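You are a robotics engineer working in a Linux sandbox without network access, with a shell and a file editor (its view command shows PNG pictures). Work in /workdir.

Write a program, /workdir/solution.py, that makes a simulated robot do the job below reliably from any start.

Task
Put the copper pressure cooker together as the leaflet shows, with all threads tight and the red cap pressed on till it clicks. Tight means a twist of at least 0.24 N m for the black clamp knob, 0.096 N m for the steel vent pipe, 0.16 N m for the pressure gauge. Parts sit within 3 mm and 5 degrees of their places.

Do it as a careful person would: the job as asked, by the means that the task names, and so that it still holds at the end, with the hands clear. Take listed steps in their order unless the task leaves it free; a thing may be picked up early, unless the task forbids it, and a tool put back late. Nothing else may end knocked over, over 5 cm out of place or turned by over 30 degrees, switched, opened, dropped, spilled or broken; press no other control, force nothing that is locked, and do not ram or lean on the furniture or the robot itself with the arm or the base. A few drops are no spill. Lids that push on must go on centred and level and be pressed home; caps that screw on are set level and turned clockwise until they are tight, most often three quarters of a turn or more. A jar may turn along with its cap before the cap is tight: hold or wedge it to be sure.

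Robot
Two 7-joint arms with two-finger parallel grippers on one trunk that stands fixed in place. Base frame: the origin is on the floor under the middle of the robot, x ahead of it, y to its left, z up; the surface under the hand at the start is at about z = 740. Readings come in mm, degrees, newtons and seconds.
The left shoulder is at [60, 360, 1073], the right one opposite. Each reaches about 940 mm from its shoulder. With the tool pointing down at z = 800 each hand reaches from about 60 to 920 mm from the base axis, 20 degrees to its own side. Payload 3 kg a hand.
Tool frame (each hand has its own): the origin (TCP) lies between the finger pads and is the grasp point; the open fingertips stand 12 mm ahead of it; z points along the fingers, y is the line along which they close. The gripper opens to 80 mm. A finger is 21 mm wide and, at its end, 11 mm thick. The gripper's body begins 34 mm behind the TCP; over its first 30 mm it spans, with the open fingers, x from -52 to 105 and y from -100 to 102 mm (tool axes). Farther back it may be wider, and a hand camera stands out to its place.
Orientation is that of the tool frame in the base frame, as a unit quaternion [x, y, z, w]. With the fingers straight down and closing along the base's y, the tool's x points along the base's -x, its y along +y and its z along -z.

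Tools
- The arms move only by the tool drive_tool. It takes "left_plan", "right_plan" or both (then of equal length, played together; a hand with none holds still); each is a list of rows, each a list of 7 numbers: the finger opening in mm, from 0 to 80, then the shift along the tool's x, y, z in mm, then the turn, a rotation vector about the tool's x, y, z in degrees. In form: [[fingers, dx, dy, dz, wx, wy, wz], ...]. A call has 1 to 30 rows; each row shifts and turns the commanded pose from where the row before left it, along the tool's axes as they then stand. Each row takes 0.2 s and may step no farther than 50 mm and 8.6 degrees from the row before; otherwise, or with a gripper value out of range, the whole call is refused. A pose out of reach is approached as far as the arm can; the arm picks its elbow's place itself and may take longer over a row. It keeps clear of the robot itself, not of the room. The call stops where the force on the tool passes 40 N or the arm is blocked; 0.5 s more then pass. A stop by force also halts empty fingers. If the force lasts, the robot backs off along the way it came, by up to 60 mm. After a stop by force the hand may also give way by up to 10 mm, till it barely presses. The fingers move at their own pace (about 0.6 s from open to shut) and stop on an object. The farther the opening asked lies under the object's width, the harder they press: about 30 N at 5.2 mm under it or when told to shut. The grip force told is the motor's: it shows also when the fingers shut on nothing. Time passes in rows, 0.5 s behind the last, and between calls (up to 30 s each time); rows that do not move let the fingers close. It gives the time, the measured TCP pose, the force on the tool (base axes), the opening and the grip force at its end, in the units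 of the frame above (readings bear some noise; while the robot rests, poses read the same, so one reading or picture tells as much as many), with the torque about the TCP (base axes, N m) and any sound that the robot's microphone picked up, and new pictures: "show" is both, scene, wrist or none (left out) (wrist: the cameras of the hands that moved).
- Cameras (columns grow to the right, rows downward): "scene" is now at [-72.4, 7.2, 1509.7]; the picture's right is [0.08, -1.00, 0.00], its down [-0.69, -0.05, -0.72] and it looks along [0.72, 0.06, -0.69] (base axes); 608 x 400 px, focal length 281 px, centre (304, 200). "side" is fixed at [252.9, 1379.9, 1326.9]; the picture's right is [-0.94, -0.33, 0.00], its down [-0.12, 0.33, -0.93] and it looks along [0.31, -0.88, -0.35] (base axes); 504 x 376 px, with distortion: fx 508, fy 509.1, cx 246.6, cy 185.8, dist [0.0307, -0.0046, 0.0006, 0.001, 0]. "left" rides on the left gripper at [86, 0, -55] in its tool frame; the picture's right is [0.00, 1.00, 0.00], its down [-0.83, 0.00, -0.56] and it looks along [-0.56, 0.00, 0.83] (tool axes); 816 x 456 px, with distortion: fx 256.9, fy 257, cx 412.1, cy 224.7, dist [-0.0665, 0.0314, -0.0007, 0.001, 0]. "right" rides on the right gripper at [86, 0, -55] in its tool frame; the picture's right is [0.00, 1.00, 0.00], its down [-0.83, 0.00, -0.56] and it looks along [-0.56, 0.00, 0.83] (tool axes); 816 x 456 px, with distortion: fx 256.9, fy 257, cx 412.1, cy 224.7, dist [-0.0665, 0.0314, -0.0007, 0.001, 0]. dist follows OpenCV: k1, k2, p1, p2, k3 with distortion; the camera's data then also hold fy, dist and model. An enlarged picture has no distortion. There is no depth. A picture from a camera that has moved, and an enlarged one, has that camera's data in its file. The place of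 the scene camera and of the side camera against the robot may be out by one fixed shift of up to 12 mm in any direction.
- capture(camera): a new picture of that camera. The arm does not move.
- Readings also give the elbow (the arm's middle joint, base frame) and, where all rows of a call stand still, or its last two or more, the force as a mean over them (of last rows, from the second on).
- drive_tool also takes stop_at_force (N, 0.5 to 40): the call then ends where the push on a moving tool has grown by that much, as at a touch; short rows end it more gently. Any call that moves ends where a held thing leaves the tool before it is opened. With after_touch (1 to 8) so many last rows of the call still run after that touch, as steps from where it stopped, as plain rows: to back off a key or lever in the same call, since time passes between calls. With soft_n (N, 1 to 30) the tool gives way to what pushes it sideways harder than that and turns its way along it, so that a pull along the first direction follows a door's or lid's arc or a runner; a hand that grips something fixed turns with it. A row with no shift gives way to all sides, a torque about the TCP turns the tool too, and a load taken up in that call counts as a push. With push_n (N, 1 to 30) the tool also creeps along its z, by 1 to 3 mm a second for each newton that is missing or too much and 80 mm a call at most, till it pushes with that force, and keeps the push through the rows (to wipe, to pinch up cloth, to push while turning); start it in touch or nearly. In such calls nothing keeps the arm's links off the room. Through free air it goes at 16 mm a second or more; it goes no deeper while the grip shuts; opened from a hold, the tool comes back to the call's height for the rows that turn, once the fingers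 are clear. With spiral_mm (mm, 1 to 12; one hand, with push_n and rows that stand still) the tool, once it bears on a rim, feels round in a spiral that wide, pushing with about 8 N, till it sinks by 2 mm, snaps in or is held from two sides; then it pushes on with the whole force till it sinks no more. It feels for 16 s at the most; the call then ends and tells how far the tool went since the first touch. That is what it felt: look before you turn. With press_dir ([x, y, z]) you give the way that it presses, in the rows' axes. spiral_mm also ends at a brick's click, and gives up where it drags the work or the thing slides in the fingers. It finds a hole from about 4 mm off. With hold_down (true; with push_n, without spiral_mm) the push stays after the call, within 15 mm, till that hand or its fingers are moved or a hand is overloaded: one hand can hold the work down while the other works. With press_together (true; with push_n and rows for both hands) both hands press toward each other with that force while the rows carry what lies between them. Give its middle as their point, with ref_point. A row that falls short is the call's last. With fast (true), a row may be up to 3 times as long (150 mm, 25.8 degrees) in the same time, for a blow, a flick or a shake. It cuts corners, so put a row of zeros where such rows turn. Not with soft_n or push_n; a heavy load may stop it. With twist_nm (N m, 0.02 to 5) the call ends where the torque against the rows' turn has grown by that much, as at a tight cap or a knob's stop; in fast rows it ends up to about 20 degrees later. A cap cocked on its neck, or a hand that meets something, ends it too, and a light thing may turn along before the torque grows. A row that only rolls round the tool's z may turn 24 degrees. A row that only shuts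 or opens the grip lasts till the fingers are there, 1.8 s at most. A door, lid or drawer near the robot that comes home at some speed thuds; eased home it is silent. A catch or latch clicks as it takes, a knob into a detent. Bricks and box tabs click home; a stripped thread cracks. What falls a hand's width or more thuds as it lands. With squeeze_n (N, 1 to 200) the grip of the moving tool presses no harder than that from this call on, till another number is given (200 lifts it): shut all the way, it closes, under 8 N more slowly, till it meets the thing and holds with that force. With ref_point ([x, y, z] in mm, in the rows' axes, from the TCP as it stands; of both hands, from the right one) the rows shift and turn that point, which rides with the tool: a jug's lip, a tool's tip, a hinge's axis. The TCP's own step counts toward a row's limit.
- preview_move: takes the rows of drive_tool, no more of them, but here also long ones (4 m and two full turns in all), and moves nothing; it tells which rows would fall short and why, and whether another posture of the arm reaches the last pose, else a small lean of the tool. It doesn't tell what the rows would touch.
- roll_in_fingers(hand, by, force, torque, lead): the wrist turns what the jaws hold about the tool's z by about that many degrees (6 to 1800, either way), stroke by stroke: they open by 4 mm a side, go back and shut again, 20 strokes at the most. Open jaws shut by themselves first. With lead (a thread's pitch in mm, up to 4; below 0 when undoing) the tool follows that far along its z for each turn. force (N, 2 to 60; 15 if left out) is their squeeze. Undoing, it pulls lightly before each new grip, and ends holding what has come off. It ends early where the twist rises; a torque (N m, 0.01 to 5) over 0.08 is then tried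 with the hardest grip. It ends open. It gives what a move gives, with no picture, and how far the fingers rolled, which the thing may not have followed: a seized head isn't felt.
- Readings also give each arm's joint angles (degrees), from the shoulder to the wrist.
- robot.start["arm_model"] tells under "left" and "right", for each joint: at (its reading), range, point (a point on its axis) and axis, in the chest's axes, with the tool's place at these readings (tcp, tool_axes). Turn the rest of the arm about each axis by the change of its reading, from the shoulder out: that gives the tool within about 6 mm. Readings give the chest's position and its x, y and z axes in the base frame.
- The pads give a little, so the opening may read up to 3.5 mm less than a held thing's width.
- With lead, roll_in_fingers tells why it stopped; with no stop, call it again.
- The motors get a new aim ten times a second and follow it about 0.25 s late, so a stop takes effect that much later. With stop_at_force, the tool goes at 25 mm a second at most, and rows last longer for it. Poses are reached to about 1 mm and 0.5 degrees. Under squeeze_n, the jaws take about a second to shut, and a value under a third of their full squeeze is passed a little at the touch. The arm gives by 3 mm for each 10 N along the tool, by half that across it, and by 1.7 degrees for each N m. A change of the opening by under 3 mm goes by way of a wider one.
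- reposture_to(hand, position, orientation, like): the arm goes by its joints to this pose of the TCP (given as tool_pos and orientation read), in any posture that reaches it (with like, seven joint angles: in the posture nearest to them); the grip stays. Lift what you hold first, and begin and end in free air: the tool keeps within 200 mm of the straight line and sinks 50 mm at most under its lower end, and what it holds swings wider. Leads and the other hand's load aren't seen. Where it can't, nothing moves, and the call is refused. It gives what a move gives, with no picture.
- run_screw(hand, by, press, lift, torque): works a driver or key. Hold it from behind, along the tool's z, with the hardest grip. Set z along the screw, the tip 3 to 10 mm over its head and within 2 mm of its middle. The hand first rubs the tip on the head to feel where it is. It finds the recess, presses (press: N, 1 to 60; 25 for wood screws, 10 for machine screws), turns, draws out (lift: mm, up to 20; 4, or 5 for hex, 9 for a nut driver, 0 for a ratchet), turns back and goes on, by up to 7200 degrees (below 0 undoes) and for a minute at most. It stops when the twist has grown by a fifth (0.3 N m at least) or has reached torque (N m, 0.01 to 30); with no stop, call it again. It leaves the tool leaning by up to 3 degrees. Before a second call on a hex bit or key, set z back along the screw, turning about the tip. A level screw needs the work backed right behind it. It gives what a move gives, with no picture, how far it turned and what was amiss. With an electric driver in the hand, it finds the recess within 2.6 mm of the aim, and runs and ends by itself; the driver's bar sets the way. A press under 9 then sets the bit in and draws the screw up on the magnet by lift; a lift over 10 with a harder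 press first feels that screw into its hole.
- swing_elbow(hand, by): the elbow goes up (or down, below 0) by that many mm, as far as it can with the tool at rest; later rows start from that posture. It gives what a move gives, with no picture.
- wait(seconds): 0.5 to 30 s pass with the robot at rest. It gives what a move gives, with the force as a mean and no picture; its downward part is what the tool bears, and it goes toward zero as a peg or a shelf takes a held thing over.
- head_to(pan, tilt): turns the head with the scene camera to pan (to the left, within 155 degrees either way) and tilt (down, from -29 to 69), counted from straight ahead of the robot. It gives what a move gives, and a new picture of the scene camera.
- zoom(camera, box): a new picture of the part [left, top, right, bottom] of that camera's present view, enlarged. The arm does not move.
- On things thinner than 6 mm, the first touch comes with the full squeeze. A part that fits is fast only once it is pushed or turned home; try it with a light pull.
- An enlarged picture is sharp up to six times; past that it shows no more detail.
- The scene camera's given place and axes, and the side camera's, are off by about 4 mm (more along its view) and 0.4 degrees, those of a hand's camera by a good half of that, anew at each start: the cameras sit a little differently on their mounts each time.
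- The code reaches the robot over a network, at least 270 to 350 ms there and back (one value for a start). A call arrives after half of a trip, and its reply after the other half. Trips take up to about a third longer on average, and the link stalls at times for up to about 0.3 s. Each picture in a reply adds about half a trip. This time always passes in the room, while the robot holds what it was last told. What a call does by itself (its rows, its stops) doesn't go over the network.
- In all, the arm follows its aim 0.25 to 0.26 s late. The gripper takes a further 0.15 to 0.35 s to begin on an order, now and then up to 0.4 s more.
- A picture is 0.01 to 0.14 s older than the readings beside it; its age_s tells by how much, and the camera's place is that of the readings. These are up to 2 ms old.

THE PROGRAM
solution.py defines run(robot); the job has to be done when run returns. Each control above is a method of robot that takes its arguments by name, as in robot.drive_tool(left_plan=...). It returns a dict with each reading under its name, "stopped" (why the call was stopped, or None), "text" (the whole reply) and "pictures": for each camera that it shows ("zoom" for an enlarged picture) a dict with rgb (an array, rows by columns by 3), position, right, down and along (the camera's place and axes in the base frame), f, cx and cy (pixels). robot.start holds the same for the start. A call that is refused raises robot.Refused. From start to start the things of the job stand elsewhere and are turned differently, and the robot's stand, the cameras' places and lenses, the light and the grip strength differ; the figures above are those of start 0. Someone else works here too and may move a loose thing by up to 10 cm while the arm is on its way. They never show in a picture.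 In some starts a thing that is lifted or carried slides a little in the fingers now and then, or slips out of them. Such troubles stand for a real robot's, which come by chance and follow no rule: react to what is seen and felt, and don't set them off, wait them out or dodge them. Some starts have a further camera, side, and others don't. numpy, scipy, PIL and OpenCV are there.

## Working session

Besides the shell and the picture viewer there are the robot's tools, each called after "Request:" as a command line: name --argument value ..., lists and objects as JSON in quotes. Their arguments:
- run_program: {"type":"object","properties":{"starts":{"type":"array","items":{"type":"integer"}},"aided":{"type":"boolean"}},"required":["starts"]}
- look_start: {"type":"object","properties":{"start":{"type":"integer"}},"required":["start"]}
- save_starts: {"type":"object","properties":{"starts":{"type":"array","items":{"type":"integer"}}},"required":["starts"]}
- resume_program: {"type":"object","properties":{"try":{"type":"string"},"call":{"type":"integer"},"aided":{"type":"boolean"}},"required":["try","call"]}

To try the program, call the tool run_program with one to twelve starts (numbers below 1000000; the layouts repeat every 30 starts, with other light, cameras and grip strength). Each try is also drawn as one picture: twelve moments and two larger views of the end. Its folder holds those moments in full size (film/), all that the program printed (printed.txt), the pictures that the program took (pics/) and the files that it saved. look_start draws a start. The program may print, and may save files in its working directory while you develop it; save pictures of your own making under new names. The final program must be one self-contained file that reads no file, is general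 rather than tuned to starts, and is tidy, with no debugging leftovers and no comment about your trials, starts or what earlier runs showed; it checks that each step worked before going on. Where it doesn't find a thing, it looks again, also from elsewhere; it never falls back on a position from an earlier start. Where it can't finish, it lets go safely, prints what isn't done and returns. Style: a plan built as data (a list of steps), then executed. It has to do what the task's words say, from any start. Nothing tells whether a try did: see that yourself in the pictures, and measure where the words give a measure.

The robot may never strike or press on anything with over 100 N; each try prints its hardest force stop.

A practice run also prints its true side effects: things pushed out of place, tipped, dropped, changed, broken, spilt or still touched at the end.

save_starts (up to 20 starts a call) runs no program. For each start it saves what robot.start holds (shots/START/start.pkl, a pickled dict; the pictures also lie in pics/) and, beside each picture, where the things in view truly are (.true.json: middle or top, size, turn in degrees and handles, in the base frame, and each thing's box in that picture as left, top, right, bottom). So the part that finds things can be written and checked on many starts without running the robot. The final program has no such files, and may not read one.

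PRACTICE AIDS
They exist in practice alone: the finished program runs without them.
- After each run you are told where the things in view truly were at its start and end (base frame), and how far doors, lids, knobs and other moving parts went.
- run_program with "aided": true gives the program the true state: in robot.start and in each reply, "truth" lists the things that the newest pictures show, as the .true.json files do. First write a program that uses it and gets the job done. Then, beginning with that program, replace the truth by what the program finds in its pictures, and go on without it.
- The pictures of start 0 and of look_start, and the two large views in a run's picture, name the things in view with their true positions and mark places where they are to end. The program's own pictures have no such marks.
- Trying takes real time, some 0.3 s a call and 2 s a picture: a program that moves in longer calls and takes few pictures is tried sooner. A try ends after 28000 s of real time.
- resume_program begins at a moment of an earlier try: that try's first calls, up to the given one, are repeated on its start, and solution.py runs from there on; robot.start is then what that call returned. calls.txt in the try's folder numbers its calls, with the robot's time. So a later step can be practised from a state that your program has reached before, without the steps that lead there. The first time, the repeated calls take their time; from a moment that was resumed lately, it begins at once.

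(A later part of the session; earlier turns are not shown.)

```bash
cd /workdir; cat src/d_arm.py src/e_camera.py src/f_parts.py
```

```text
# ---------------------------------------------------------------------------------------------
# Arms
# ---------------------------------------------------------------------------------------------

OPEN, SHUT = 80.0, 0.0
ROWS_PER_CALL = 30
GIVE = 0.3
FULL_SQUEEZE = 200
ARM_LENGTH, STRAIGHT_ELBOW, LEAST_SLACK = 719.0, 27.0, 3.0


class Kinematics:
    """The joint model of one arm, for many poses at a time."""

    def __init__(self, model, chest):
        self.rest = np.array(model["at"], float)
        self.axes = unit(model["axis"]) @ chest[:3, :3].T
        self.points = carry(chest, model["point"])
        self.screws = np.array([np.block([[np.cross(np.eye(3), axis), np.cross(point, axis)[:, None]], [np.zeros(4)]])
                                for axis, point in zip(self.axes, self.points)])
        self.tool = chest @ frame(np.array(model["tool_axes"]).T, model["tcp"])
        self.limits = np.array(model["range"], float)
        self.shoulder = self.points[0]
        self.sense = np.sign(self.axes[0][2])
        self.reserve = 0.0

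    def forward(self, joints):
        """Tool poses, and the axes and places of the joints."""
        change = np.radians(joints - self.rest)[..., None, None]
        poses = np.eye(4) + np.sin(change) * self.screws + (1 - np.cos(change)) * (self.screws @ self.screws)
        for joint in range(1, 7):
            poses[:, joint] = poses[:, joint - 1] @ poses[:, joint]
        axes, points = (np.einsum("njab,jb->nja", poses[..., :3, :3], vectors) for vectors in (self.axes, self.points))
        return poses[:, -1] @ self.tool, axes, points + place_of(poses)

    def solve(self, poses):
        """Elbow-up joint angles for these poses, and the slack of each: degrees to a joint's limit or mm to full stretch."""
        poses = np.reshape(poses, (-1, 4, 4))
        out = heading(place_of(poses) - 200 * axis_of(poses) - self.shoulder)
        joints = np.tile([0.0, 35, 0, 95, 0, 50, 0], (len(poses), 1))
        joints[:, 0] = self.sense * out
        middle = self.limits[6].mean()
        joints[:, 6] = middle + wrap(self.sense * (out - self.twist(poses)) - middle)
        for _ in range(25):
            now, axes, points = self.forward(joints)
            miss = np.concatenate([(place_of(poses) - place_of(now)) / 200,
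                                   np.radians(turn_of(poses @ inverse(now))),
                                   -0.02 * np.radians(joints[:, 2:3])], axis=1)
            jacobian = np.zeros((len(poses), 7, 7))
            jacobian[:, :3] = np.cross(axes, place_of(now)[:, None] - points).transpose(0, 2, 1) / 200
            jacobian[:, 3:6] = axes.transpose(0, 2, 1)
            jacobian[:, 6, 2] = 0.02
            normal = jacobian.transpose(0, 2, 1) @ jacobian + 2e-3 * np.eye(7)
            step = np.degrees(np.linalg.solve(normal, jacobian.transpose(0, 2, 1) @ miss[..., None])[..., 0])
            joints += step * np.minimum(1, 20 / np.abs(step).max(axis=1, keepdims=True).clip(1e-9))
            joints[:, 3] = np.maximum(joints[:, 3], 30)
            if np.abs(step).max() < 0.05:
                break
        joints[:, 6] = middle + wrap(joints[:, 6] - middle)
        slack = np.minimum(joints - self.limits[:, 0], self.limits[:, 1] - joints)
        slack[:, 3] = np.minimum(slack[:, 3], ARM_LENGTH * (1 - np.cos(np.radians(joints[:, 3] - STRAIGHT_ELBOW) / 2)) - self.reserve)
        slack[:, 2], slack[:, 4], slack[:, 6] = 55 - np.abs(joints[:, 2]), 90 - np.abs(joints[:, 4]), slack[:, 6] - 15
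        reached = np.abs(miss[:, :6]).max(axis=1) < 0.005
        return joints, np.where(reached, slack.min(axis=1), -90.0)

    @staticmethod
    def twist(poses):
        """The yaw of a hand once its lean is taken out."""
        quaternion = Rotation.from_matrix((poses @ FINGERS_DOWN)[..., :3, :3]).as_quat()
        return wrap(2 * np.degrees(np.arctan2(quaternion[..., 2], quaternion[..., 3])))


class Link:
    """The robot's controls, with its newest readings and the sounds heard so far."""

    def __init__(self, robot):
        self.robot, self.readings, self.sounds = robot, dict(robot.start), []

    def call(self, control, **arguments):
        try:
            reply = getattr(self.robot, control)(**arguments)
        except self.robot.Refused as refusal:
            raise Trouble(f"{control} was refused: {refusal}") from None
        self.readings.update({key: value for key, value in reply.items() if key != "pictures"})
        self.sounds += [word for line in reply["text"].splitlines() if line.startswith("heard") for word in re.findall("[a-z]+", line)[1:]]
        return reply


class Arm:
    """One arm with its gripper."""

    def __init__(self, link, name):
        self.link, self.name = link, name
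        start = link.readings
        chest = frame(np.array(start["chest axes"]).T, start["chest position"])
        self.kinematics = Kinematics(start["arm_model"][name], chest)
        self.side = np.sign(self.kinematics.shoulder[1])
        self.opening = OPEN
        self.aim = self.pose

    def reading(self, what):
        return np.array(self.link.readings[f"{self.name}_{what}"], float)

    @property
    def pose(self):
        return frame(Rotation.from_quat(self.reading("orientation")).as_matrix(), self.reading("tool_pos"))

    @property
    def width(self):
        return float(self.reading("grip_width"))

    @property
    def force(self):
        return self.reading("ft_force")

    @property
    def down(self):
        """Straight down, in the tool's axes."""
        return [float(v) for v in -self.aim[2, :3]]

    def torque_about(self, point):
        """The torque against a clockwise turn about the upright through a point."""
        return (self.reading("wrist_torque") + np.cross(place_of(self.pose) - point, self.force) / 1000)[2]

    def slack(self, poses):
        return self.kinematics.solve(poses)[1]

    def within_reach(self, poses):
        """The poses, with those that are too far out drawn in toward the shoulder."""
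        poses = np.array(poses)
        inward = unit((self.kinematics.shoulder - place_of(poses)) * [1, 1, 0])
        short = flat_distance(place_of(poses), self.kinematics.shoulder) > 600
        for _ in range(30):
            if short.any():
                short[short] = self.slack(poses[short]) < LEAST_SLACK
                poses[short, :3, 3] += 6 * inward[short]
        return list(poses)

    def command(self, control, **arguments):
        """A control that moves the arm by itself."""
        reply = self.link.call(control, hand=self.name, **arguments)
        self.aim = self.pose
        return reply

    def follow(self, way, **options):
        """Drives along a way of poses and finger openings, one row each, and gives the last reply."""
        for first in range(0, len(way), ROWS_PER_CALL):
            rows = []
            for item in way[first:first + ROWS_PER_CALL]:
                pose, self.opening = (self.aim, item) if np.isscalar(item) else (item, self.opening)
                step = inverse(self.aim) @ pose
                rows.append([round(float(v), 4) for v in (self.opening, *place_of(step), *turn_of(step))])
                self.aim = pose
            reply = self.link.call("drive_tool", **{f"{self.name}_plan": rows}, **options)
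            gap, spin = place_of(self.pose) - place_of(self.aim), turn_of(self.pose @ inverse(self.aim))
            if reply["stopped"] or "push_n" in options or np.linalg.norm(gap) > 5 or np.linalg.norm(spin) > 2:
                self.aim = shift(-GIVE * (self.force @ axis_of(self.pose)) * axis_of(self.pose)) @ self.pose
            elif np.linalg.norm(self.force) < 2.5:
                self.aim = shift(gap / 3) @ turn(spin / 3, place_of(self.aim)) @ self.aim
            if "out of reach" in reply["text"]:
                self.aim, self.kinematics.reserve = self.pose, min(self.kinematics.reserve + 3, 9)
                raise Trouble(f"the {self.name} hand fell short of its aim")
            if reply["stopped"]:
                break
        return reply

    def line(self, target, step=35.0, start=None):
        """Poses along the straight way to the target."""
        start = self.aim if start is None else start
        way, spin = place_of(target) - place_of(start), turn_of(target @ inverse(start))
        return [shift(way * t) @ turn(spin * t, place_of(start)) @ start
                for t in steps_up_to(1, max(np.linalg.norm(way) / step, np.linalg.norm(spin) / 8))]

    def arc(self, start, target, step=40.0):
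        """Poses along a straight way on which the hand turns round the side that its last joint allows."""
        kinematics = self.kinematics
        ends = np.array([start, target])
        joints, _ = kinematics.solve(ends)
        twists = kinematics.twist(ends)
        expected = kinematics.sense * (np.diff(joints[:, 0]) - np.diff(joints[:, 6]))[0]
        spin = expected + wrap(twists[1] - twists[0] - expected)
        leans = [turn_of(swing(-Z, axis_of(end))) for end in ends]
        way = place_of(target) - place_of(start)
        angle = np.hypot(spin, np.linalg.norm(leans[1] - leans[0])) + 0.2 * np.linalg.norm(leans[1] - leans[0])
        return [shift(place_of(start) + way * t) @ turn(leans[0] * (1 - t) + leans[1] * t)
                @ turn(Z * (twists[0] + spin * t)) @ FINGERS_DOWN for t in steps_up_to(1, max(np.linalg.norm(way) / step, angle / 7.5))]

    def move(self, target, step=35.0, **options):
        return self.follow(self.line(target, step) + [target], **options)

    def hold_still(self, rows=2, **options):
        return self.follow([self.aim] * rows, **options)

    def settle(self, target, within=0.6):
        """Nudges the aim till the hand reads as being at the target, or bears on something."""
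        for _ in range(5):
            way, spin = place_of(target) - place_of(self.pose), turn_of(target @ inverse(self.pose))
            way, spin = way * (np.abs(way) > within), spin * (np.abs(spin) > 0.7 * within)
            if not way.any() and not spin.any() or max(np.hypot(*self.force[:2]), self.force[2]) > 3:
                break
            aim = shift(way) @ turn(spin, place_of(self.aim)) @ self.aim
            if self.follow(self.line(aim, 4) + [aim], stop_at_force=8)["stopped"]:
                break

    def set_fingers(self, opening, **options):
        return self.follow([min(opening, OPEN), self.aim], **options)

    def wind(self, angle, about, **options):
        """Turns the hand clockwise about the upright through a point."""
        if tilt_of(self.aim) > 178 and flat_distance(place_of(self.pose), about) < 1.5:
            way = [self.aim @ turn(Z * done) for done in steps_up_to(angle, abs(angle) / 23.9)]
        else:
            way = [turn(-Z * done, about) @ self.aim for done in steps_up_to(angle, abs(angle) / 8)]
        if self.follow(way + way[-1:], **options)["stopped"]:
            raise Trouble(f"the {self.name} hand was stopped in a turn")

    def stir(self, radius, twist, about):
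        """Bears down lightly while circling and twisting to and fro about a point, to find the way past a rim."""
        way = [shift(radius * toward(angle)) @ turn(Z * twist * np.sin(np.radians(2.5 * angle)), about) @ self.aim
               for angle in np.arange(0.0, 720, 40)]
        self.follow(way + [self.aim], push_n=3, press_dir=self.down)

    def lower(self, depth, step=1.0, force=4.0):
        """Goes straight down and tells whether it touched something on the way."""
        return bool(self.move(raised(self.aim, -depth), step, stop_at_force=force)["stopped"])


# ---------------------------------------------------------------------------------------------
# The hand and its camera
# ---------------------------------------------------------------------------------------------

TOLD_MOUNT = frame(Rotation.from_euler("xyz", [-34.2, 0, 90], degrees=True).as_matrix(), [85.6, 0, -54.4])
PAD_EDGES = np.array([[(9.31, 9.09, -4.5), (9.31, 9.09, 8.5)], [(8.0, 7.77, -5.92), (-8.0, 7.77, -5.92)],
                      [(-8.78, 0.7, -5.15), (-8.84, 6.0, -5.27)], [(5.8, 1.0, 12.17), (5.89, 7.3, 12.28)],
                      [(9.36, 13.89, -4.5), (9.29, 13.78, 8.5)]])
PAD_MIDDLE = 3.7
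PALM = block((-21, 21), (-102, 102), (-100, -33))
HAND = Shape(block((-34, 34), (-102, 102), (-62, -33)), block((-34, 34), (-108, 108), (-100, -62)),
             block((-56, 46), (-79, 79), (-100, -39)), cylinder(50, -240, -100))
HAND_POINTS = np.concatenate([
    HAND.skin(9), carry(turn(X * 90), Prism([(46, -100), (90, -84), (108, -69), (89, -47), (80, -51), (46, -51)], -17, 17).surface(8))])
NARROWEST_ZOOM = 136


def finger_blocks(width, half=9.3, steps=((0, 13.6, -5, 12.5), (7.5, 19, -13, -5), (11, 25, -33, -13))):
    return [block((-half, half), side * (width / 2 + np.array(step[:2])), step[2:]) for side in (1, -1) for step in steps]


@functools.lru_cache(32)
def finger_points(width):
    """Points round the room that the fingers take up."""
    return Shape(*finger_blocks(width, 11, ((0, 12, -1.5, 12.3), (0, 22.3, -33, -1.5)))).skin(4.5)


def pad_outline(pose):
    """Points and directions of the sharp edges of the open fingers."""
    ends = np.concatenate([(PAD_EDGES + Y * OPEN / 2) * [1, side, 1] for side in (1, -1)])
    along = np.linspace(0, 1, 12)[:, None, None]
    points = ends[:, 0] * (1 - along) + ends[:, 1] * along
    directions = np.broadcast_to(unit(ends[:, 1] - ends[:, 0]), points.shape)
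    return carry(pose, points.reshape(-1, 3)), directions.reshape(-1, 3) @ pose[:3, :3].T


class Camera:
    """The camera on one hand."""

    def __init__(self, arm):
        self.arm, self.mount, self.biases = arm, TOLD_MOUNT, []
        self.lens = arm.link.readings["pictures"][arm.name]
        self.picture_size = np.array(self.lens["rgb"].shape[1::-1])

    def picture(self, box=None):
        if box is None:
            return self.arm.link.call("capture", camera=self.arm.name)["pictures"][self.arm.name]
        return self.arm.link.call("zoom", camera=self.arm.name, box=box)["pictures"]["zoom"]

    def view_from(self, tool):
        """What the camera would frame with the hand at that pose."""
        return View(self.lens, tool @ self.mount, tool=tool)

    def box_round(self, points, tool):
        pixels = self.view_from(tool).project(points).clip(0, self.picture_size)
        shape = self.picture_size / self.picture_size[0]
        size = shape * np.clip((np.ptp(pixels, axis=0) / shape).max() + 6, NARROWEST_ZOOM, self.picture_size[0])
        corner = ((pixels.min(axis=0) + pixels.max(axis=0) - size) / 2).clip(0, self.picture_size - size)
        return [int(v) for v in (*corner, *(corner + size))]

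    def look(self, points=None):
        """A new view, enlarged round the points if there are any."""
        arm = self.arm
        picture = self.picture(None if points is None else self.box_round(points, arm.pose))
        axes = Rotation.from_matrix(np.array([picture["right"], picture["down"], picture["along"]]).T)
        told = frame(axes.as_matrix(), picture["position"]) @ inverse(TOLD_MOUNT)
        bias = np.r_[place_of(arm.pose) - place_of(told), turn_of(arm.pose @ inverse(told))]
        if not self.biases or np.abs(bias - self.biases[-1]).max() > 0.02:
            self.biases.append(bias)
        bias = np.median(self.biases, axis=0)
        tool = shift(bias[:3]) @ turn(bias[3:], place_of(told)) @ told
        hand = Shape(*finger_blocks(arm.width), PALM)
        return View(picture, tool @ self.mount, tool, [(hand, tool)])

    def calibrate(self):
        """Finds how the camera sits on its mount from the edges of the open fingers; tells whether it could."""
        here = np.eye(4)
        points, directions = pad_outline(here)
        margin = lattice(*[(-7, 7)] * 3)
        both = View(self.picture(self.box_round((points[:, None] + margin).reshape(-1, 3), here)), self.mount)
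        offsets = lattice(spread(8, 0.8), spread(8, 0.8), spread(15, 1.5)) @ self.mount[:3, :3].T
        seeming = shift(offsets[both.match(points, directions, offsets, 1.0).argmax()])
        points = carry(seeming, points)
        views = [View(self.picture(self.box_round(points[side * points[:, 1] > 0], here)), self.mount) for side in (1, -1)]

        def outline(view, pose):
            edge, way = pad_outline(pose)
            return edge[view.frames(edge)], way[view.frames(edge)]

        seeming, support = align(outline, views, seeming, place_of(self.mount), (5, 5, 5, 0.1, 0.1, 0.3), reaches_from(1.5))
        if support > 0.5:
            self.mount = inverse(seeming) @ self.mount
        return support > 0.5


# ---------------------------------------------------------------------------------------------
# The parts. Each has its origin in the middle of its foot; the pot's handles and the lid's ears lie along x.
# ---------------------------------------------------------------------------------------------

STUDS = [(-110.0, 0.0), (110.0, 0.0)]
PIPE_POST, CAP_POST, GAUGE_POST = (-43.45, -30.45), (43.45, -30.45), (0.0, 53.0)
TURN_STEP = 15
GRIP_GAP = 4.5
SMALL_LEANS = (0, 8, -8, 16, -16, 25, -25, 35, -35, 45, -45)
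ALL_LEANS = (*SMALL_LEANS, *range(55, 170, 10), *range(-55, -170, -10), 180)


def hexagon(radius, at):
    return toward(np.arange(30.0, 390, 60))[:, :2] * radius + at


def post(radius, bottom, top, at):
    return Lathe([(0, bottom), (radius, bottom), (radius, top - 1), (radius - 1, top), (0, top)], at=at)


def lobes():
    angles = np.arange(0.0, 360, 10)
    return toward(angles)[:, :2] * (16.6 - 1.28 * np.cos(np.radians(6 * angles)))[:, None]


POT = Shape(
    Lathe([(0, 0), (76, 0), (77.7, 1), (77.7, 86), (90.5, 86), (90.5, 93.75), (87.4, 93.75), (87.4, 89.7),
           (76.25, 89.7), (76.25, 6.1), (74, 4), (0, 4)], creases=(5, 6, 7, 8, 9)),
    *[block((0.71 * x, 1.14 * x), (-23.3, 23.3), (73.4, 83.9), creases=False) for x, _ in STUDS],
    *[post(3.97, 83, 120, at) for at in STUDS])
TRIVET = Shape(block((-66.9, 66.9), (-1.5, 1.5), (0, 15.6)), block((-1.5, 1.5), (-66.9, 66.9), (0, 15.5)))
INSERT = Shape(Lathe([(0, 0), (70.9, 0), (71.7, 36), (70.1, 36), (69.3, 4.8), (3.95, 3), (3.95, 49), (9.85, 49),
                      (9.85, 61.3), (0, 61.3)], creases=(3, 4, 8)))
RING = Shape(Lathe([(76.4, 0), (85.5, 0), (85.5, 9.8), (76.4, 9.8)], creases=(2, 3)))
LID = Shape(
    Lathe([(0, 0), (74, 0), (74, 6.9), (89.1, 6.9), (89.1, 10.7), (76.9, 10.7), (71.4, 17), (50, 18), (0, 18)], (4, 5)),
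    Lathe([(0, 17), (13.8, 17), (13.8, 20.8), (6.75, 20.8), (6.75, 34.2), (12.7, 34.2), (15.7, 36.6), (15.7, 45.3),
           (13.3, 48.8), (0, 48.8)]),
    *[Lathe([(4.9, 7), (14.65, 7), (14.65, 10.6), (4.9, 10.6)], (2, 3), at) for at in STUDS],
    Prism(hexagon(7.8, PIPE_POST), 16, 19.35), post(2.55, 17, 27.9, PIPE_POST),
    Prism(hexagon(8.9, GAUGE_POST), 16, 19.45), post(4.7, 17, 28.7, GAUGE_POST),
    cylinder(10.9, 16, 19.5, CAP_POST, creases=(2,)), post(5.95, 17, 27.3, CAP_POST),
    unseen=[block((0.78 * x, 0.93 * x), (-12, 12), (6.6, 11.1)) for x, _ in STUDS])
KNOB = Shape(Prism(lobes(), 9.5, 17, creases=False), Prism(0.88 * lobes(), 7.8, 18.4),
             Lathe([(4.2, 0), (9.6, 0), (9.6, 10.5), (9.8, 11.5), (9.8, 18.55), (4.2, 18.55)], creases=(0, 1, 4, 5)))
PIPE = Shape(Lathe([(0, 8), (2.8, 8), (2.8, 0), (9.9, 0), (9.9, 11.2), (3.55, 11.2), (3.55, 30), (2.45, 31.85), (0, 31.85)],
                   creases=(2, 3, 4, 5)))
CAP = Shape(Lathe([(0, 7), (6.2, 7), (6.2, 0), (10.3, 0), (10.3, 13.25), (6.1, 15.2), (0, 16)], creases=(2, 3, 4)))
GAUGE = Shape(Lathe([(0, 9), (5, 9), (5, 0), (9.3, 0), (9.3, 9.9), (5.7, 12.45), (5.7, 33.55), (18.95, 33.55), (18.95, 45.05),
                     (16.85, 45.9), (0, 45.9)], creases=(2, 3, 4, 5, 7, 8, 9)))
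WEIGHT = Shape(Lathe([(0, 13.8), (4, 13.8), (5.3, 0), (13.2, 0), (13.2, 14.5), (13.2, 20.4), (5.7, 22.7), (5.7, 25.15),
                      (0, 25.6)], creases=(2, 3, 4, 5, 6, 7)))
BOARD = Shape(block((-155, 155), (-26, 26), (0, 7.6)), *[cylinder(2.25, 7, 13.3, (x, 0)) for x in range(-125, 150, 50)])
LEAFLET = Shape(block((0, 6), (-208, 208), (0, 4)), unseen=[block((6, 120), (-208, 208), (0, 300))])
SMALL_THING = Shape(cylinder(24, 0, 46))

RED, BRASS, BLUE, BLACK, STEEL = (4.35, 1.8, 0.35), (4.4, 0.6, 1.7), (4.7, -0.9, -0.6), (4.1, 0.1, 0.2), (4.8, 0.1, 0.2)
TONE_SCATTER = (0.5, 0.5, 0.6)


@dataclass(eq=False)
class Grip:
    """A pose of the hand in a part's frame, the width between the pads, and how little it is liked."""
    pose: np.ndarray
    width: float
    cost: float

    @property
    def opening(self):
        return self.width + 2 * GRIP_GAP if self.width else SHUT


def grips(places, width, yaws=(0,), leans=SMALL_LEANS, shallows=(0,), cost=0.0):
    """Grips with the pads at one of the places, the first of which is the best, or held back by one of the shallows."""
    return [Grip(hand_pose(place, yaw, lean) @ shift(0, 0, -PAD_MIDDLE - shallow), width, cost + rank + min(abs(lean), 90) / 8 + shallow / 4)
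            for rank, place in enumerate(places) for yaw in yaws for lean in leans for shallow in shallows]


def fingertips_over(place):
    """Poses of the shut hand with the lowest edge of its fingertips at a place."""
    return [Grip(hand_pose(place, 0, lean) @ shift(-10.5 * np.sign(lean), 0, -12), SHUT, abs(lean) / 2) for lean in SMALL_LEANS]


@dataclass(eq=False)
class Part:
    """A thing on the table.

    It looks the same after each turn by its period. A large one is searched for by its edges at one
    level; a small one may also lie on its side, at one of the given tilts. Its marks have its tone.
    Once mounted, it has a seat on another part, its base, and may have been turned down a thread.
    While it is lost, it has no pose but a last one.
    """
    name: str
    shape: Shape
    period: float
    grips: list = ()
    level: float = None
    lying: tuple = ()
    tone: tuple = None
    marks: np.ndarray = None
    pose: np.ndarray = None
    last: np.ndarray = None
    base: "Part" = None
    seat: "Seat" = None
    turned: float = 0.0

    def __post_init__(self):
        self.points = self.shape.surface(np.clip(self.shape.size / 40, 2.5, 12))
        self.marks = self.points if self.marks is None else self.marks
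        self.round = self.period < 90
        self.turns = np.array([turn(Z * angle) for angle in np.arange(0, 360, TURN_STEP if self.round else self.period)])
        self.radius = flat_distance(self.points, 0).max()

    @property
    def middle(self):
        return carry(self.pose, self.shape.middle)

    @property
    def root(self):
        return self.base.root if self.base else self

    @property
    def small(self):
        return self.level is None

    def lose(self):
        self.last = self.last if self.pose is None else self.pose
        self.pose = self.base = None

    def resting(self, place, tilt=0.0, yaw=0.0):
        """The pose with its middle over a place and its lowest point at that height."""
        pose = turn(Z * yaw) @ turn(Y * tilt)
        foot = carry(pose, self.shape.middle * Z) * [1, 1, 0] + Z * carry(pose, self.points)[:, 2].min()
        return shift(place - foot) @ pose

    def motion(self, start, goal):
        """The least motion that takes it from one pose to another, or to one that is just as good."""
        here, there = carry(start, self.shape.middle * Z), carry(goal, self.shape.middle * Z)
        motion = shift(there - here) @ swing(axis_of(start), axis_of(goal), here)
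        spin = 0.0 if self.round else wrap(heading((inverse(goal) @ motion @ start)[:3, 0]), self.period)
        return turn(-spin * axis_of(goal), there) @ motion


@dataclass
class Thread:
    """Pitch, the turn down to the seat, the least torque, and the torque that 1 N of squeeze passes on."""
    pitch: float
    turn: float
    torque: float
    friction: float


@dataclass
class Seat:
    """The place of a part's foot in the frame of its base.

    Coming down, the foot may first meet the base at the entry height. Merely set on, it rests at the
    rest height. Where the hand can't follow it down, it is let go from no more than the drop.
    At a blind seat, the part hides its base from the camera on the way down. A roomy one does not centre it.
    """
    base: str
    place: tuple
    entry: float
    rest: float = None
    drop: float = 0.0
    thread: Thread = None
    blind: bool = False
    roomy: bool = False

    def pose(self, base, height=None):
        return base.pose @ shift(*self.place[:2], self.place[2] if height is None else height)


def kit():
    """The things on the table, by name."""

    def round_grips(heights, width):
        return grips(np.outer(heights, Z), width, leans=ALL_LEANS, shallows=(0, 4.5))

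    collar = toward(np.arange(0.0, 360, 20)) * 8.5 + [*CAP_POST, 19.5]
    parts = [
        Part("pot", POT, 180, level=89),
        Part("ring", RING, TURN_STEP, grips([(0, 81, 12.5)], 9, yaws=(0, 180)), level=9.8, tone=BLUE),
        Part("lid", LID, 360, grips([(0, 0, 41)], 31.4, range(0, 360, TURN_STEP)), level=12, tone=RED, marks=collar),
        Part("insert", INSERT, TURN_STEP, grips([(0, 0, 55)], 19.7) + grips([(-3, 0, 55)], 19.7, leans=(35, 45), shallows=(4.5,))
             + grips([(0, 70.7, 31)], 4.5, yaws=(0, 180), leans=(25, 35, 40), cost=4), level=36, tone=STEEL),
        Part("trivet", TRIVET, 90, grips([(0, 0, 19.5)], 25, yaws=(45,), leans=(0,))
             + grips([(16, 0, 19.5), (-16, 0, 19.5), (-45, 0, 19.5)], 3.5, cost=2), level=15.6),
        Part("board", BOARD, 180, level=7.6),
        Part("leaflet", LEAFLET, 360, level=2),
        *[Part(name, KNOB, 60, round_grips((16, 13, 9), 35.8), lying=(90, 49), tone=BLACK) for name in ("first knob", "second knob")],
        Part("vent pipe", PIPE, TURN_STEP, round_grips((11, 6), 19.8), lying=(90, 108), tone=STEEL),
        Part("cap", CAP, TURN_STEP, round_grips((11.5, 7), 20.6), lying=(90,), tone=RED),
        Part("gauge", GAUGE, TURN_STEP, round_grips((39.5, 36.5), 37.9) + round_grips((6,), 18.6), lying=(74, 90), tone=STEEL),
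        Part("weight", WEIGHT, TURN_STEP, round_grips((14, 10), 26.4), lying=(90,), tone=BRASS)]
    return {part.name: part for part in parts}
```

```bash
cd /workdir; cat src/g_cell.py src/h_plan_view.py
```

```text
# ---------------------------------------------------------------------------------------------
# The work place: what stands where, and ways for the hands that keep clear of it
# ---------------------------------------------------------------------------------------------

TABLE = 740.0
LEAST_ROOM, TRAVEL_ROOM = 1.2, 20.0


def strain(slack):
    """The cost of working so near the arm's limits."""
    return np.where(slack >= LEAST_SLACK, (18 - slack).clip(0) / 2.5, np.inf)


class Cell:
    """The two hands and the things on the table. One hand works at a time, and may hold a part."""

    def __init__(self, robot):
        self.link = Link(robot)
        self.arms = [Arm(self.link, name) for name in ("left", "right")]
        self.cameras = {arm: Camera(arm) for arm in self.arms}
        self.parts = kit()
        self.table_top = self.arm = self.load = self.hold = None

    def standing_parts(self, but=()):
        return [part for part in self.parts.values() if part.pose is not None and part not in (*but, self.load)]

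    def scenery(self, but=()):
        """Shapes and poses of all that may hide something."""
        return [(part.shape, part.pose) for part in self.standing_parts(but)]

    def landmark(self, part):
        """What shows best where a part is: the lid, for the pot that it covers."""
        lid = self.parts["lid"]
        return lid if lid.base is part else part

    def relocate(self, part, pose):
        """Notes a part's new pose. All that is assembled with it has slid along."""
        slide = standing(place_of(pose) * [1, 1, 0]) @ standing(-place_of(part.pose) * [1, 1, 0])
        if part.period > 90:
            slide = turn(Z * turn_of(pose @ inverse(part.pose))[2], place_of(pose)) @ slide
        for other in self.standing_parts([part]):
            if other.root is part.root:
                other.pose = slide @ other.pose
        part.pose = pose

    @contextlib.contextmanager
    def supposing(self, part, pose):
        """Lets a part count as being at another pose for a while."""
        actual, part.pose = part.pose, pose
        yield
        part.pose = actual

    def room(self, poses, points, but=(), within=8.0):
        """For each pose, how near the points that it carries come to the table or to a part."""
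        poses = np.reshape(poses, (-1, 4, 4))
        if len(poses) > 60:
            return np.concatenate([self.room(poses[i:i + 60], points, but, within) for i in range(0, len(poses), 60)])
        cloud = carry(poses, points)
        least = np.minimum(cloud[..., 2].min(axis=1) - TABLE, within)
        reach = flat_distance(cloud, place_of(poses)[:, None]).max() + within
        for part in self.standing_parts(but):
            if flat_distance(place_of(poses), part.middle).min() > reach + part.shape.size / 2:
                continue
            corners = carry(part.pose, lattice(*part.shape.box.T))
            near = cloud[..., 2] < corners[:, 2].max() + within
            near[near] = ((cloud[near] > corners.min(axis=0) - within) & (cloud[near] < corners.max(axis=0) + within)).all(-1)
            if near.any():
                np.minimum.at(least, np.nonzero(near)[0], part.shape.distance(carry(inverse(part.pose), cloud[near]), within))
        return least

    def bulk(self, arm):
        """Points of a hand and of what it holds, in the tool's frame."""
        points = [HAND_POINTS, finger_points(max(arm.width, arm.opening))]
        if self.load and arm is self.arm:
            points.append(carry(self.hold, self.load.points))
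        return np.concatenate(points)

    def travel(self, arm, target):
        """Goes to the target, no lower on the way than is needed to clear all things."""
        target = arm.within_reach([target])[0]
        straight, bulk = np.array([arm.aim, *arm.arc(arm.aim, target)]), self.bulk(arm)
        for level in straight[:, 2, 3].min() + np.arange(0, 300, 12):
            way = straight.copy()
            way[:, 2, 3] = np.maximum(way[:, 2, 3], level)
            if self.room(way, bulk, within=TRAVEL_ROOM).min() >= TRAVEL_ROOM:
                break
        rows = []
        for pose in [*arm.within_reach(way), target]:
            rows += arm.line(pose, 45 if rows and pose is not target else 25, rows[-1] if rows else None)
        if arm.follow(rows + [target])["stopped"]:
            raise Trouble(f"the {arm.name} hand was stopped on its way")

    def park(self, arm):
        home = hand_pose((430, arm.side * 520, TABLE + 280))
        if np.linalg.norm(place_of(inverse(home) @ arm.aim)) > 10:
            self.travel(arm, home)

    def use(self, arm):
        """Parks the other hand, and opens this one with its elbow up."""
        for other in self.arms:
            if other is not arm:
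                self.park(other)
        self.arm, arm.opening = arm, OPEN
        if abs(arm.reading("joint angles")[2]) > 22:
            arm.command("swing_elbow", by=150)

    def pose_costs(self, arm, poses, opening):
        """How awkward each of these hand poses is to come down to; infinite where it can't be done."""
        costs = np.where((tilt_of(poses) > 100) & (np.abs(poses[:, 2, 1]) < 0.4), 0.0, np.inf)
        points = np.concatenate([HAND_POINTS, finger_points(opening)])
        costs[(poses[:, 2] @ np.c_[points, np.ones(len(points))].T).min(axis=1) < TABLE + LEAST_ROOM] = np.inf
        fine = np.isfinite(costs)
        if fine.any():
            joints, slack = arm.kinematics.solve(np.concatenate([poses[fine], raised(poses[fine], 70)]))
            slack = slack.reshape(2, -1).min(axis=0)
            costs[fine] = strain(slack) + np.abs(joints[:len(slack), 6] - arm.kinematics.limits[6].mean()) / 200
        for height in (0, 15, 35, 60):
            fine = np.isfinite(costs)
            if fine.any():
                room = self.room(raised(poses[fine], height), points)
                costs[fine] += np.where(room >= LEAST_ROOM, (4 - room).clip(0) / 3, np.inf)
        return costs

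    def viewpoints(self, part, count=2):
        """An arm, and poses of its hand from which the camera sees a part from different sides."""
        yaws, leans, heights = lattice(np.arange(-180, 180, 30), (0, 15, 35), (95, 150)).T
        points = carry(part.pose, part.points[::max(len(part.points) // 40, 1)])
        poses = np.array([hand_pose(part.middle + Z * (height + part.shape.size / 10) - toward(yaw) * (20 + 1.5 * lean), yaw, lean)
                          for yaw, lean, height in zip(yaws, leans, heights)])
        awkwardness = leans / 15 + heights / 50
        awkwardness[self.room(poses, np.r_[HAND_POINTS, finger_points(OPEN)], within=TRAVEL_ROOM) < TRAVEL_ROOM] = np.inf
        for i in np.flatnonzero(np.isfinite(awkwardness)):
            awkwardness[i] += 10 * np.mean(~self.cameras[self.arms[0]].view_from(poses[i]).sees(points, self.scenery([part])))
        best = (np.inf, None, [])
        for arm in self.arms:
            slack = arm.slack(np.concatenate([poses, raised(poses, 50)])).reshape(2, -1).min(axis=0)
            costs = awkwardness + strain(slack) + np.abs(wrap(yaws - arm.kinematics.twist(arm.aim))) / 300
            total, chosen = 3.0 * (arm is not self.arm), []
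            for _ in range(count):
                i = costs.argmin()
                total, chosen = total + costs[i], chosen + [poses[i]]
                costs = costs + (75 - np.abs(wrap(yaws - yaws[i]))).clip(0) / 10
            best = min(best, (total, arm, chosen), key=lambda option: option[0])
        if best[1] is None:
            raise Trouble(f"no hand can get a look at the {part.name}")
        return best[1:]


# ---------------------------------------------------------------------------------------------
# The table from above
# ---------------------------------------------------------------------------------------------

CELL = 2.5


class PlanView:
    """A map of the table top, put together from several views."""

    def __init__(self, views):
        xs, ys = np.arange(440, 1100, CELL), np.arange(-740, 800, CELL)
        self.views, self.cells = views, lattice(xs, ys, [TABLE]).reshape(len(xs), len(ys), 3)

    def layers(self, heights, others=()):
        """For each view, its tones at these heights over the cells, and how much each counts."""
        points = self.cells + np.multiply.outer(heights, Z)
        for view in self.views:
            distance = np.linalg.norm(points - view.eye, axis=-1)
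            seen = distance < 560
            seen[seen] = view.sees(points[seen] + 0.3 * Z, others)
            weight = ndimage.binary_erosion(seen, np.ones((3, 3))) * (300 / distance) ** 4
            yield view.sample(view.tones(0.8), points), weight.astype(np.float32)

    @staticmethod
    def blend(layers):
        total, weights = 0.0, 0.0
        for values, weight in layers:
            total, weights = total + values * weight[..., None], weights + weight[..., None]
        return total / (weights + 0.02)

    def peaks(self, scores, least, apart):
        """The cells with the highest scores, the best first and no two of them near each other."""
        scores = scores.copy()
        while scores.max() > least:
            cell = np.unravel_index(scores.argmax(), scores.shape)
            yield cell
            scores[flat_distance(self.cells, self.cells[cell]) < apart] = least

    def guesses(self, part, allowed, height):
        """Upright poses, so high over the table, at which the edges of a large part suit the map, the best first."""
        grain = self.blend((grain_of(cv2.GaussianBlur(tones, (0, 0), 0.7), 1.3), weight)
                           for tones, weight in self.layers(part.level + height))
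        points, directions, _ = part.shape.outline(np.array([1.0, 1.0, 3000.0]), CELL,
                                                   lambda edge: np.abs(edge[:, 2] - part.level) < 7)
        half = int(flat_distance(points, 0).max() / CELL) + 2
        yaws = [0] if part.period == TURN_STEP else spread(min(part.period, 180) / 2, 200 / half)
        best, best_yaw = np.zeros(allowed.shape), np.zeros(allowed.shape)
        for yaw in yaws:
            template = np.zeros((2 * half + 1, 2 * half + 1, 2), np.float32)
            row, column = np.round(carry(turn(Z * yaw), points)[:, :2] / CELL + half).astype(int).T
            np.add.at(template, (row, column), toward(2 * (heading(directions) + yaw))[:, :2] * [1, -1] / len(points))
            scores = sum(cv2.filter2D(grain[..., i], -1, template[..., i], borderType=cv2.BORDER_CONSTANT) for i in (0, 1))
            best, best_yaw = np.maximum(best, scores), np.where(scores > best, yaw, best_yaw)
        return [standing(self.cells[cell] + Z * height, best_yaw[cell])
                for cell in itertools.islice(self.peaks(best * allowed, 0.2, 40), 4)]

    def ground(self, pot, board, scenery):
        """The outline of the table top, and the places on it where something small stands out."""
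        beyond = np.full(self.cells.shape[:2], np.inf)
        if board.pose is not None:
            beyond = (np.abs(carry(inverse(board.pose), self.cells)) - BOARD.box[1])[..., :2].max(axis=-1)
        on_board = beyond < 0
        heights = 0.5 + board.level * on_board
        near_pot = np.abs(self.cells[..., 0] - pot.pose[0, 3]) < 170
        layers = []
        for tones, weight in self.layers(heights, scenery):
            detail = tones - cv2.GaussianBlur(tones, (0, 0), 1.0)
            for surface, sure in ((on_board, on_board), (~on_board, ~on_board & near_pot)):
                sample = tones[sure & (weight > 0)]
                if len(sample) > 300:
                    tones[surface] -= np.median(sample, axis=0)
                else:
                    weight[surface] = 0
            weight[np.abs(beyond) < 4] = 0
            contrasts = [np.linalg.norm(tones / np.float32([0.8, 0.3, 0.3]), axis=-1),
                         np.linalg.norm(detail, axis=-1) / 0.12, np.ones_like(weight)]
            layers.append((np.stack(contrasts, axis=-1).clip(0, 1), weight))
        foreign, crisp, seen = np.moveaxis(self.blend(layers), -1, 0)
        regions, _ = ndimage.label(ndimage.binary_erosion((foreign < 0.65 * seen) & (seen > 0.7), iterations=2))
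        top = regions == np.bincount(regions[regions > 0]).argmax()
        corners = cv2.boxPoints(cv2.minAreaRect(self.cells[ndimage.binary_dilation(top, iterations=2)][:, :2].astype(np.float32)))
        table_top = Prism(corners, TABLE - 1, TABLE + 200)
        inside = polygon_distance(table_top.corners, self.cells[..., :2].reshape(-1, 2)).reshape(seen.shape) < -5
        foreign, crisp, seen = (cv2.GaussianBlur(layer * inside, (0, 0), 2.4) for layer in (foreign, crisp, seen))
        scores = np.sqrt(foreign * crisp) / seen.clip(0.8)
        return table_top, [self.cells[cell] + Z * board.level * on_board[cell]
                           for cell in itertools.islice(self.peaks(scores, 0.3, 22), 30)]
```

```bash
cd /workdir; cat src/i_scout.py
```

```text
# ---------------------------------------------------------------------------------------------
# Finding the parts and keeping track of them
# ---------------------------------------------------------------------------------------------

SWEEPS = (((620, 330, 0, -12), (760, 330, 0, 0), (740, 110, 0, 0), (620, 110, 0, -12)),
          ((600, 420, 15, -12), (760, 390, 30, 0), (760, 170, -25, 0), (600, 170, -15, -12)))
SNUG, SLIDING = (1, 1, 0.3, 0.1, 0.1, 0.5), (3, 3, 0.6, 0.3, 0.3, 3)
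LOOSE, IN_FINGERS = (3, 3, 2, 6, 6, 10), (1.5, 0.7, 1.5, 1.5, 3, 3)
LEAST_SUPPORT, LEAST_MERIT = 0.35, 0.55


def tone_error(part, pose, views, others=()):
    """How far the tone at a part's marks is from its own, in units of the usual scatter."""
    if part.tone is None:
        return 0.0
    marks, samples = carry(pose, part.marks), []
    for view in views:
        seen = view.sees(marks + 0.5 * unit(view.eye - marks), [(part.shape, pose), *others])
        if seen.any():
            samples.append(view.sample(view.tones(1), marks[seen]))
    if not samples:
        return np.inf
    return float(np.linalg.norm((np.median(np.concatenate(samples), axis=0) - part.tone) / TONE_SCATTER))


def spins_of(part, pose):
    """The poses that a small part may have taken unnoticed, by turning about its axis."""
    return [pose @ turn(Z * angle) for angle in np.arange(0, part.period if part.small else 1, TURN_STEP)]


class Scout:
    """Looks for the parts with the hand cameras."""

    def __init__(self, cell):
        self.cell, self.surveys = cell, 0

    def calibrate(self):
        """Calibrates each camera, at another place if its fingers don't stand out at the first."""
        for arm in self.cell.arms:
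            self.cell.use(arm)
            for place, yaw in (((620, 400), 0), ((700, 250), 40), ((560, 520), -40)):
                self.cell.travel(arm, hand_pose((place[0], arm.side * place[1], TABLE + 260), yaw))
                if self.cell.cameras[arm].calibrate():
                    break
            else:
                raise Trouble(f"the {arm.name} camera does not make out its fingers")

    def look(self, points=None):
        cell = self.cell
        view = cell.cameras[cell.arm].look(points)
        if cell.load:
            view.blinds.append((cell.load.shape, view.tool @ cell.hold))
        return view

    def look_at(self, part):
        """A view of a part with a margin round it."""
        return self.look(carry(part.pose, part.points[::3] + 8 * unit(part.points[::3] - part.shape.middle)))

    def look_round(self, part, also_wide=False):
        """Views of a part from two sides."""
        arm, poses = self.cell.viewpoints(part)
        self.cell.use(arm)
        views = []
        for pose in poses:
            self.cell.travel(arm, pose)
            views += [self.look_at(part), self.look()] if also_wide else [self.look_at(part)]
        return views

    def survey(self):
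        """Looks over the whole table for all parts, from other places than the time before."""
        cell, views = self.cell, []
        if not self.surveys:
            self.calibrate()
        for arm in sorted(cell.arms, key=lambda arm: arm is not cell.arm):
            cell.use(arm)
            for x, y, yaw, lean in SWEEPS[self.surveys % len(SWEEPS)]:
                cell.travel(arm, hand_pose((x, 40 + arm.side * y, TABLE + 260), arm.side * yaw, lean))
                views.append(self.look())
        self.surveys += 1
        plan, pot = PlanView(views), cell.parts["pot"]
        for part in cell.parts.values():
            if not part.small and not part.base and (part is pot or pot.pose is not None):
                self.find_large(cell.landmark(part), plan)
        if pot.pose is not None:
            self.find_small(plan)
        missing = [part.name for part in cell.parts.values() if part.pose is None and (part.grips or part is pot)]
        if missing:
            raise Trouble(f"not found: {', '.join(missing)}")

    def find_large(self, part, plan):
        """Confirms a large part at the pose where it was seen last, or else searches the map for it."""
        cell = self.cell
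        assembly = [other for other in cell.parts.values() if other.root is part.root]
        others = cell.scenery(assembly)

        def confirm(guesses, leeway):
            views = sorted(plan.views, key=lambda view: np.linalg.norm(view.eye - place_of(guesses[0])))[:4]
            fits = [fit(part.shape, guess, views, leeway, 5, others) for guess in guesses]
            fits = [(support, pose) for pose, support in fits
                    if support > (LEAST_SUPPORT if part.name != "leaflet" else 0.2) and tone_error(part, pose, views, others) < 2.2]
            return max(fits, key=lambda item: item[0])[1] if fits else None

        pose = None if part.pose is None else confirm([part.pose], SLIDING)
        if pose is None:
            allowed = np.ones(plan.cells.shape[:2], bool)
            for other in cell.standing_parts(assembly):
                if not other.small:
                    allowed &= flat_distance(plan.cells, place_of(other.pose)) > 60
            if part.name == "leaflet":
                behind = plan.cells - place_of(cell.parts["pot"].pose)
                allowed &= (behind[..., 0] > 150) & (np.abs(behind[..., 1]) < 250)
            for guess in plan.guesses(part, allowed, part.pose[2, 3] - TABLE if part.base else 0.0):
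                flipped = guess @ turn(Z * 180)
                pose = confirm({"lid": [guess, flipped], "pot": [guess if guess[0, 1] > 0 else flipped]}.get(part.name, [guess]), SLIDING)
                if pose is not None:
                    break
        if len(assembly) == 1:
            part.lose()
            part.pose = self.find_fallen(part) if pose is None and part.seat else pose
        elif pose is not None:
            cell.relocate(part, pose)

    def find_fallen(self, part):
        """The pose of a large part that has come down on something, below where it was last; None if it isn't there."""
        middle, others = carry(part.last, part.shape.middle), self.cell.scenery()
        column = Part(part.name, Shape(cylinder(part.radius + 20, 0, 170)), 360, pose=shift(*middle[:2], TABLE))
        views = self.look_round(column)
        slants = [Z * 0, *[tilt * toward(way) for tilt in (8, 16, 26) for way in range(0, 360, 45)]]
        guesses = [turn(slant + Z * yaw, middle) @ levelled(part.last) for slant in slants for yaw in ([0] if part.round else [0, -8, 8])]
        levels = np.arange(TABLE, TABLE + 135, 3) - part.last[2, 3]
        offsets = lattice(spread(24, 3), spread(24, 3), levels)
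        fits = [fit(part.shape, guess, views, LOOSE, 4, others) for guess in best_matches(part.shape, guesses, views, offsets, others, 2)[:6]]
        pose, support = max(fits, key=lambda found: found[1] * (tone_error(part, found[0], views, others) < 2.2))
        return pose if support > LEAST_SUPPORT + 0.1 else None

    def find_small(self, plan):
        """Takes a close look at whatever stands out on the table, and then over the cooker, till no small part is missing."""
        cell, lid = self.cell, self.cell.parts["lid"]
        loose = [part for part in cell.parts.values() if part.small and not part.base]
        cell.table_top, places = plan.ground(cell.parts["pot"], cell.parts["board"], cell.scenery(loose))
        for part in loose:
            if part.pose is not None and part.middle[2] < TABLE + 50 and not any(flat_distance(p, part.middle) < 10 for p in places[:10]):
                part.lose()
        places = [place_of(part.last) for part in loose if part.pose is None and part.seat and part.last[2, 3] > TABLE + 50] + places
        if lid.base:
            places += [carry(lid.pose, spot) for spot in lattice(spread(66, 33), spread(66, 33), [18]) if flat_distance(spot, 0) < 80]
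        for place in places:
            known = [part for part in loose if part.pose is not None]
            if len(known) < len(loose) and all(flat_distance(place, part.middle) > part.shape.size / 3 + 8 for part in known):
                self.identify(place, [part for part in loose if part.pose is None])

    def identify(self, place, suspects):
        """Tells which of the small parts is at a place, if any, and how it rests there."""
        cell = self.cell
        try:
            views = self.look_round(Part("thing", SMALL_THING, 360, pose=shift(place)))
        except Trouble:
            return
        others, board = cell.scenery(), cell.parts["board"]
        by_board = board.pose is not None and BOARD.distance(carry(inverse(board.pose), [place]), 25)[0] < 20
        levels = np.array([0, board.level]) + TABLE - place[2] if by_board and place[2] < TABLE + 10 else [0]
        offsets = lattice(spread(17, 1.4), spread(17, 1.4), levels)

        def rated(part, guess, offsets=lattice(*[spread(2, 1)] * 3)):
            pose, support = locate(part.shape, spins_of(part, guess), views, offsets, LOOSE, others)
            doubts = (0.3 * max(tone_error(part, pose, views, others) - 1, 0) + 0.03 * (tilt_of(pose) > 10)
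                      + 0.04 * max(abs(cell.room(pose, part.points)[0]) - 0.8, 0))
            return support + part.shape.size / 400 - doubts, part, pose

        options = [(0.0, None, None)]
        for part in {part.shape: part for part in reversed(suspects)}.values():
            rests = [(0, 0), (180, 0), *itertools.product([25], range(0, 360, 45)), *itertools.product(part.lying, range(0, 360, 20))]
            guesses = [part.resting(place, *rest) for rest in rests]
            guesses += [pose for guess in guesses[:2] for pose in spins_of(part, guess)[1:]]
            options += [rated(part, guess) for guess in best_matches(part.shape, guesses, views, offsets, others, 0.7)[:4]
                        if tone_error(part, guess, views, others) < 2.5]
        merit, part, pose = max(options, key=lambda option: option[0])
        if part:
            reverse = rated(part, pose @ turn(Y * 180, part.shape.middle), np.outer(spread(8, 1), axis_of(pose)))
            merit, part, pose = reverse if reverse[0] > merit else (merit, part, pose)
        if merit > LEAST_MERIT:
            part.pose = levelled(pose) if tilt_of(pose) < 3 else pose

    def track(self, part, views, may_tilt=True):
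        """The pose of a part that should be near its known one. The newest view that shows it must bear it out."""
        others = self.cell.scenery([part])
        guess = levelled(part.pose) if tilt_of(part.pose) < 2 and not part.base else part.pose
        pose, support = guess, -1.0
        for leeway, rise in [(SLIDING, 0)] * bool(tilt_of(guess) < 2 or not may_tilt) + [(LOOSE, 4)] * may_tilt:
            found = locate(part.shape, spins_of(part, guess), views, lattice(spread(8, 2), spread(8, 2), spread(rise, 2)), leeway, others)
            pose, support = found if found[1] > support + 0.05 else (pose, support)
        newest = [view for view in views if len(view.outline(part.shape, pose, others)[0]) > 40][-1:] or views[-1:]
        if min(support, fit(part.shape, pose, newest, [0.05] * 6, 0.7, others)[1] * 1.4) < LEAST_SUPPORT:
            raise Trouble(f"the {part.name} is not where it was")
        return pose

    def check_hold(self):
        """Measures how the load sits in the fingers."""
        cell, part = self.cell, self.cell.load
        camera = cell.cameras[cell.arm]
        view = camera.look(carry(cell.arm.pose @ cell.hold, part.points[::3] + 6 * unit(part.points[::3] - part.shape.middle)))
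        view.blinds += cell.scenery()
        view = view.seen_from_tool()
        guesses = [turn(Y * angle, Z * PAD_MIDDLE) @ hold for angle in (0, -7, 7, -14, 14, -22, 22) for hold in spins_of(part, cell.hold)]
        slid, shifted = (locate(part.shape, guesses, [view], offsets, IN_FINGERS)
                         for offsets in (np.outer(np.arange(-2, 13), cell.arm.down), lattice(spread(10, 2), [0], spread(10, 2))))
        hold, support = shifted if shifted[1] > slid[1] + 0.06 else slid
        if support < LEAST_SUPPORT:
            raise Trouble(f"the {part.name} is not in the fingers as it should be")
        cell.hold = hold
```

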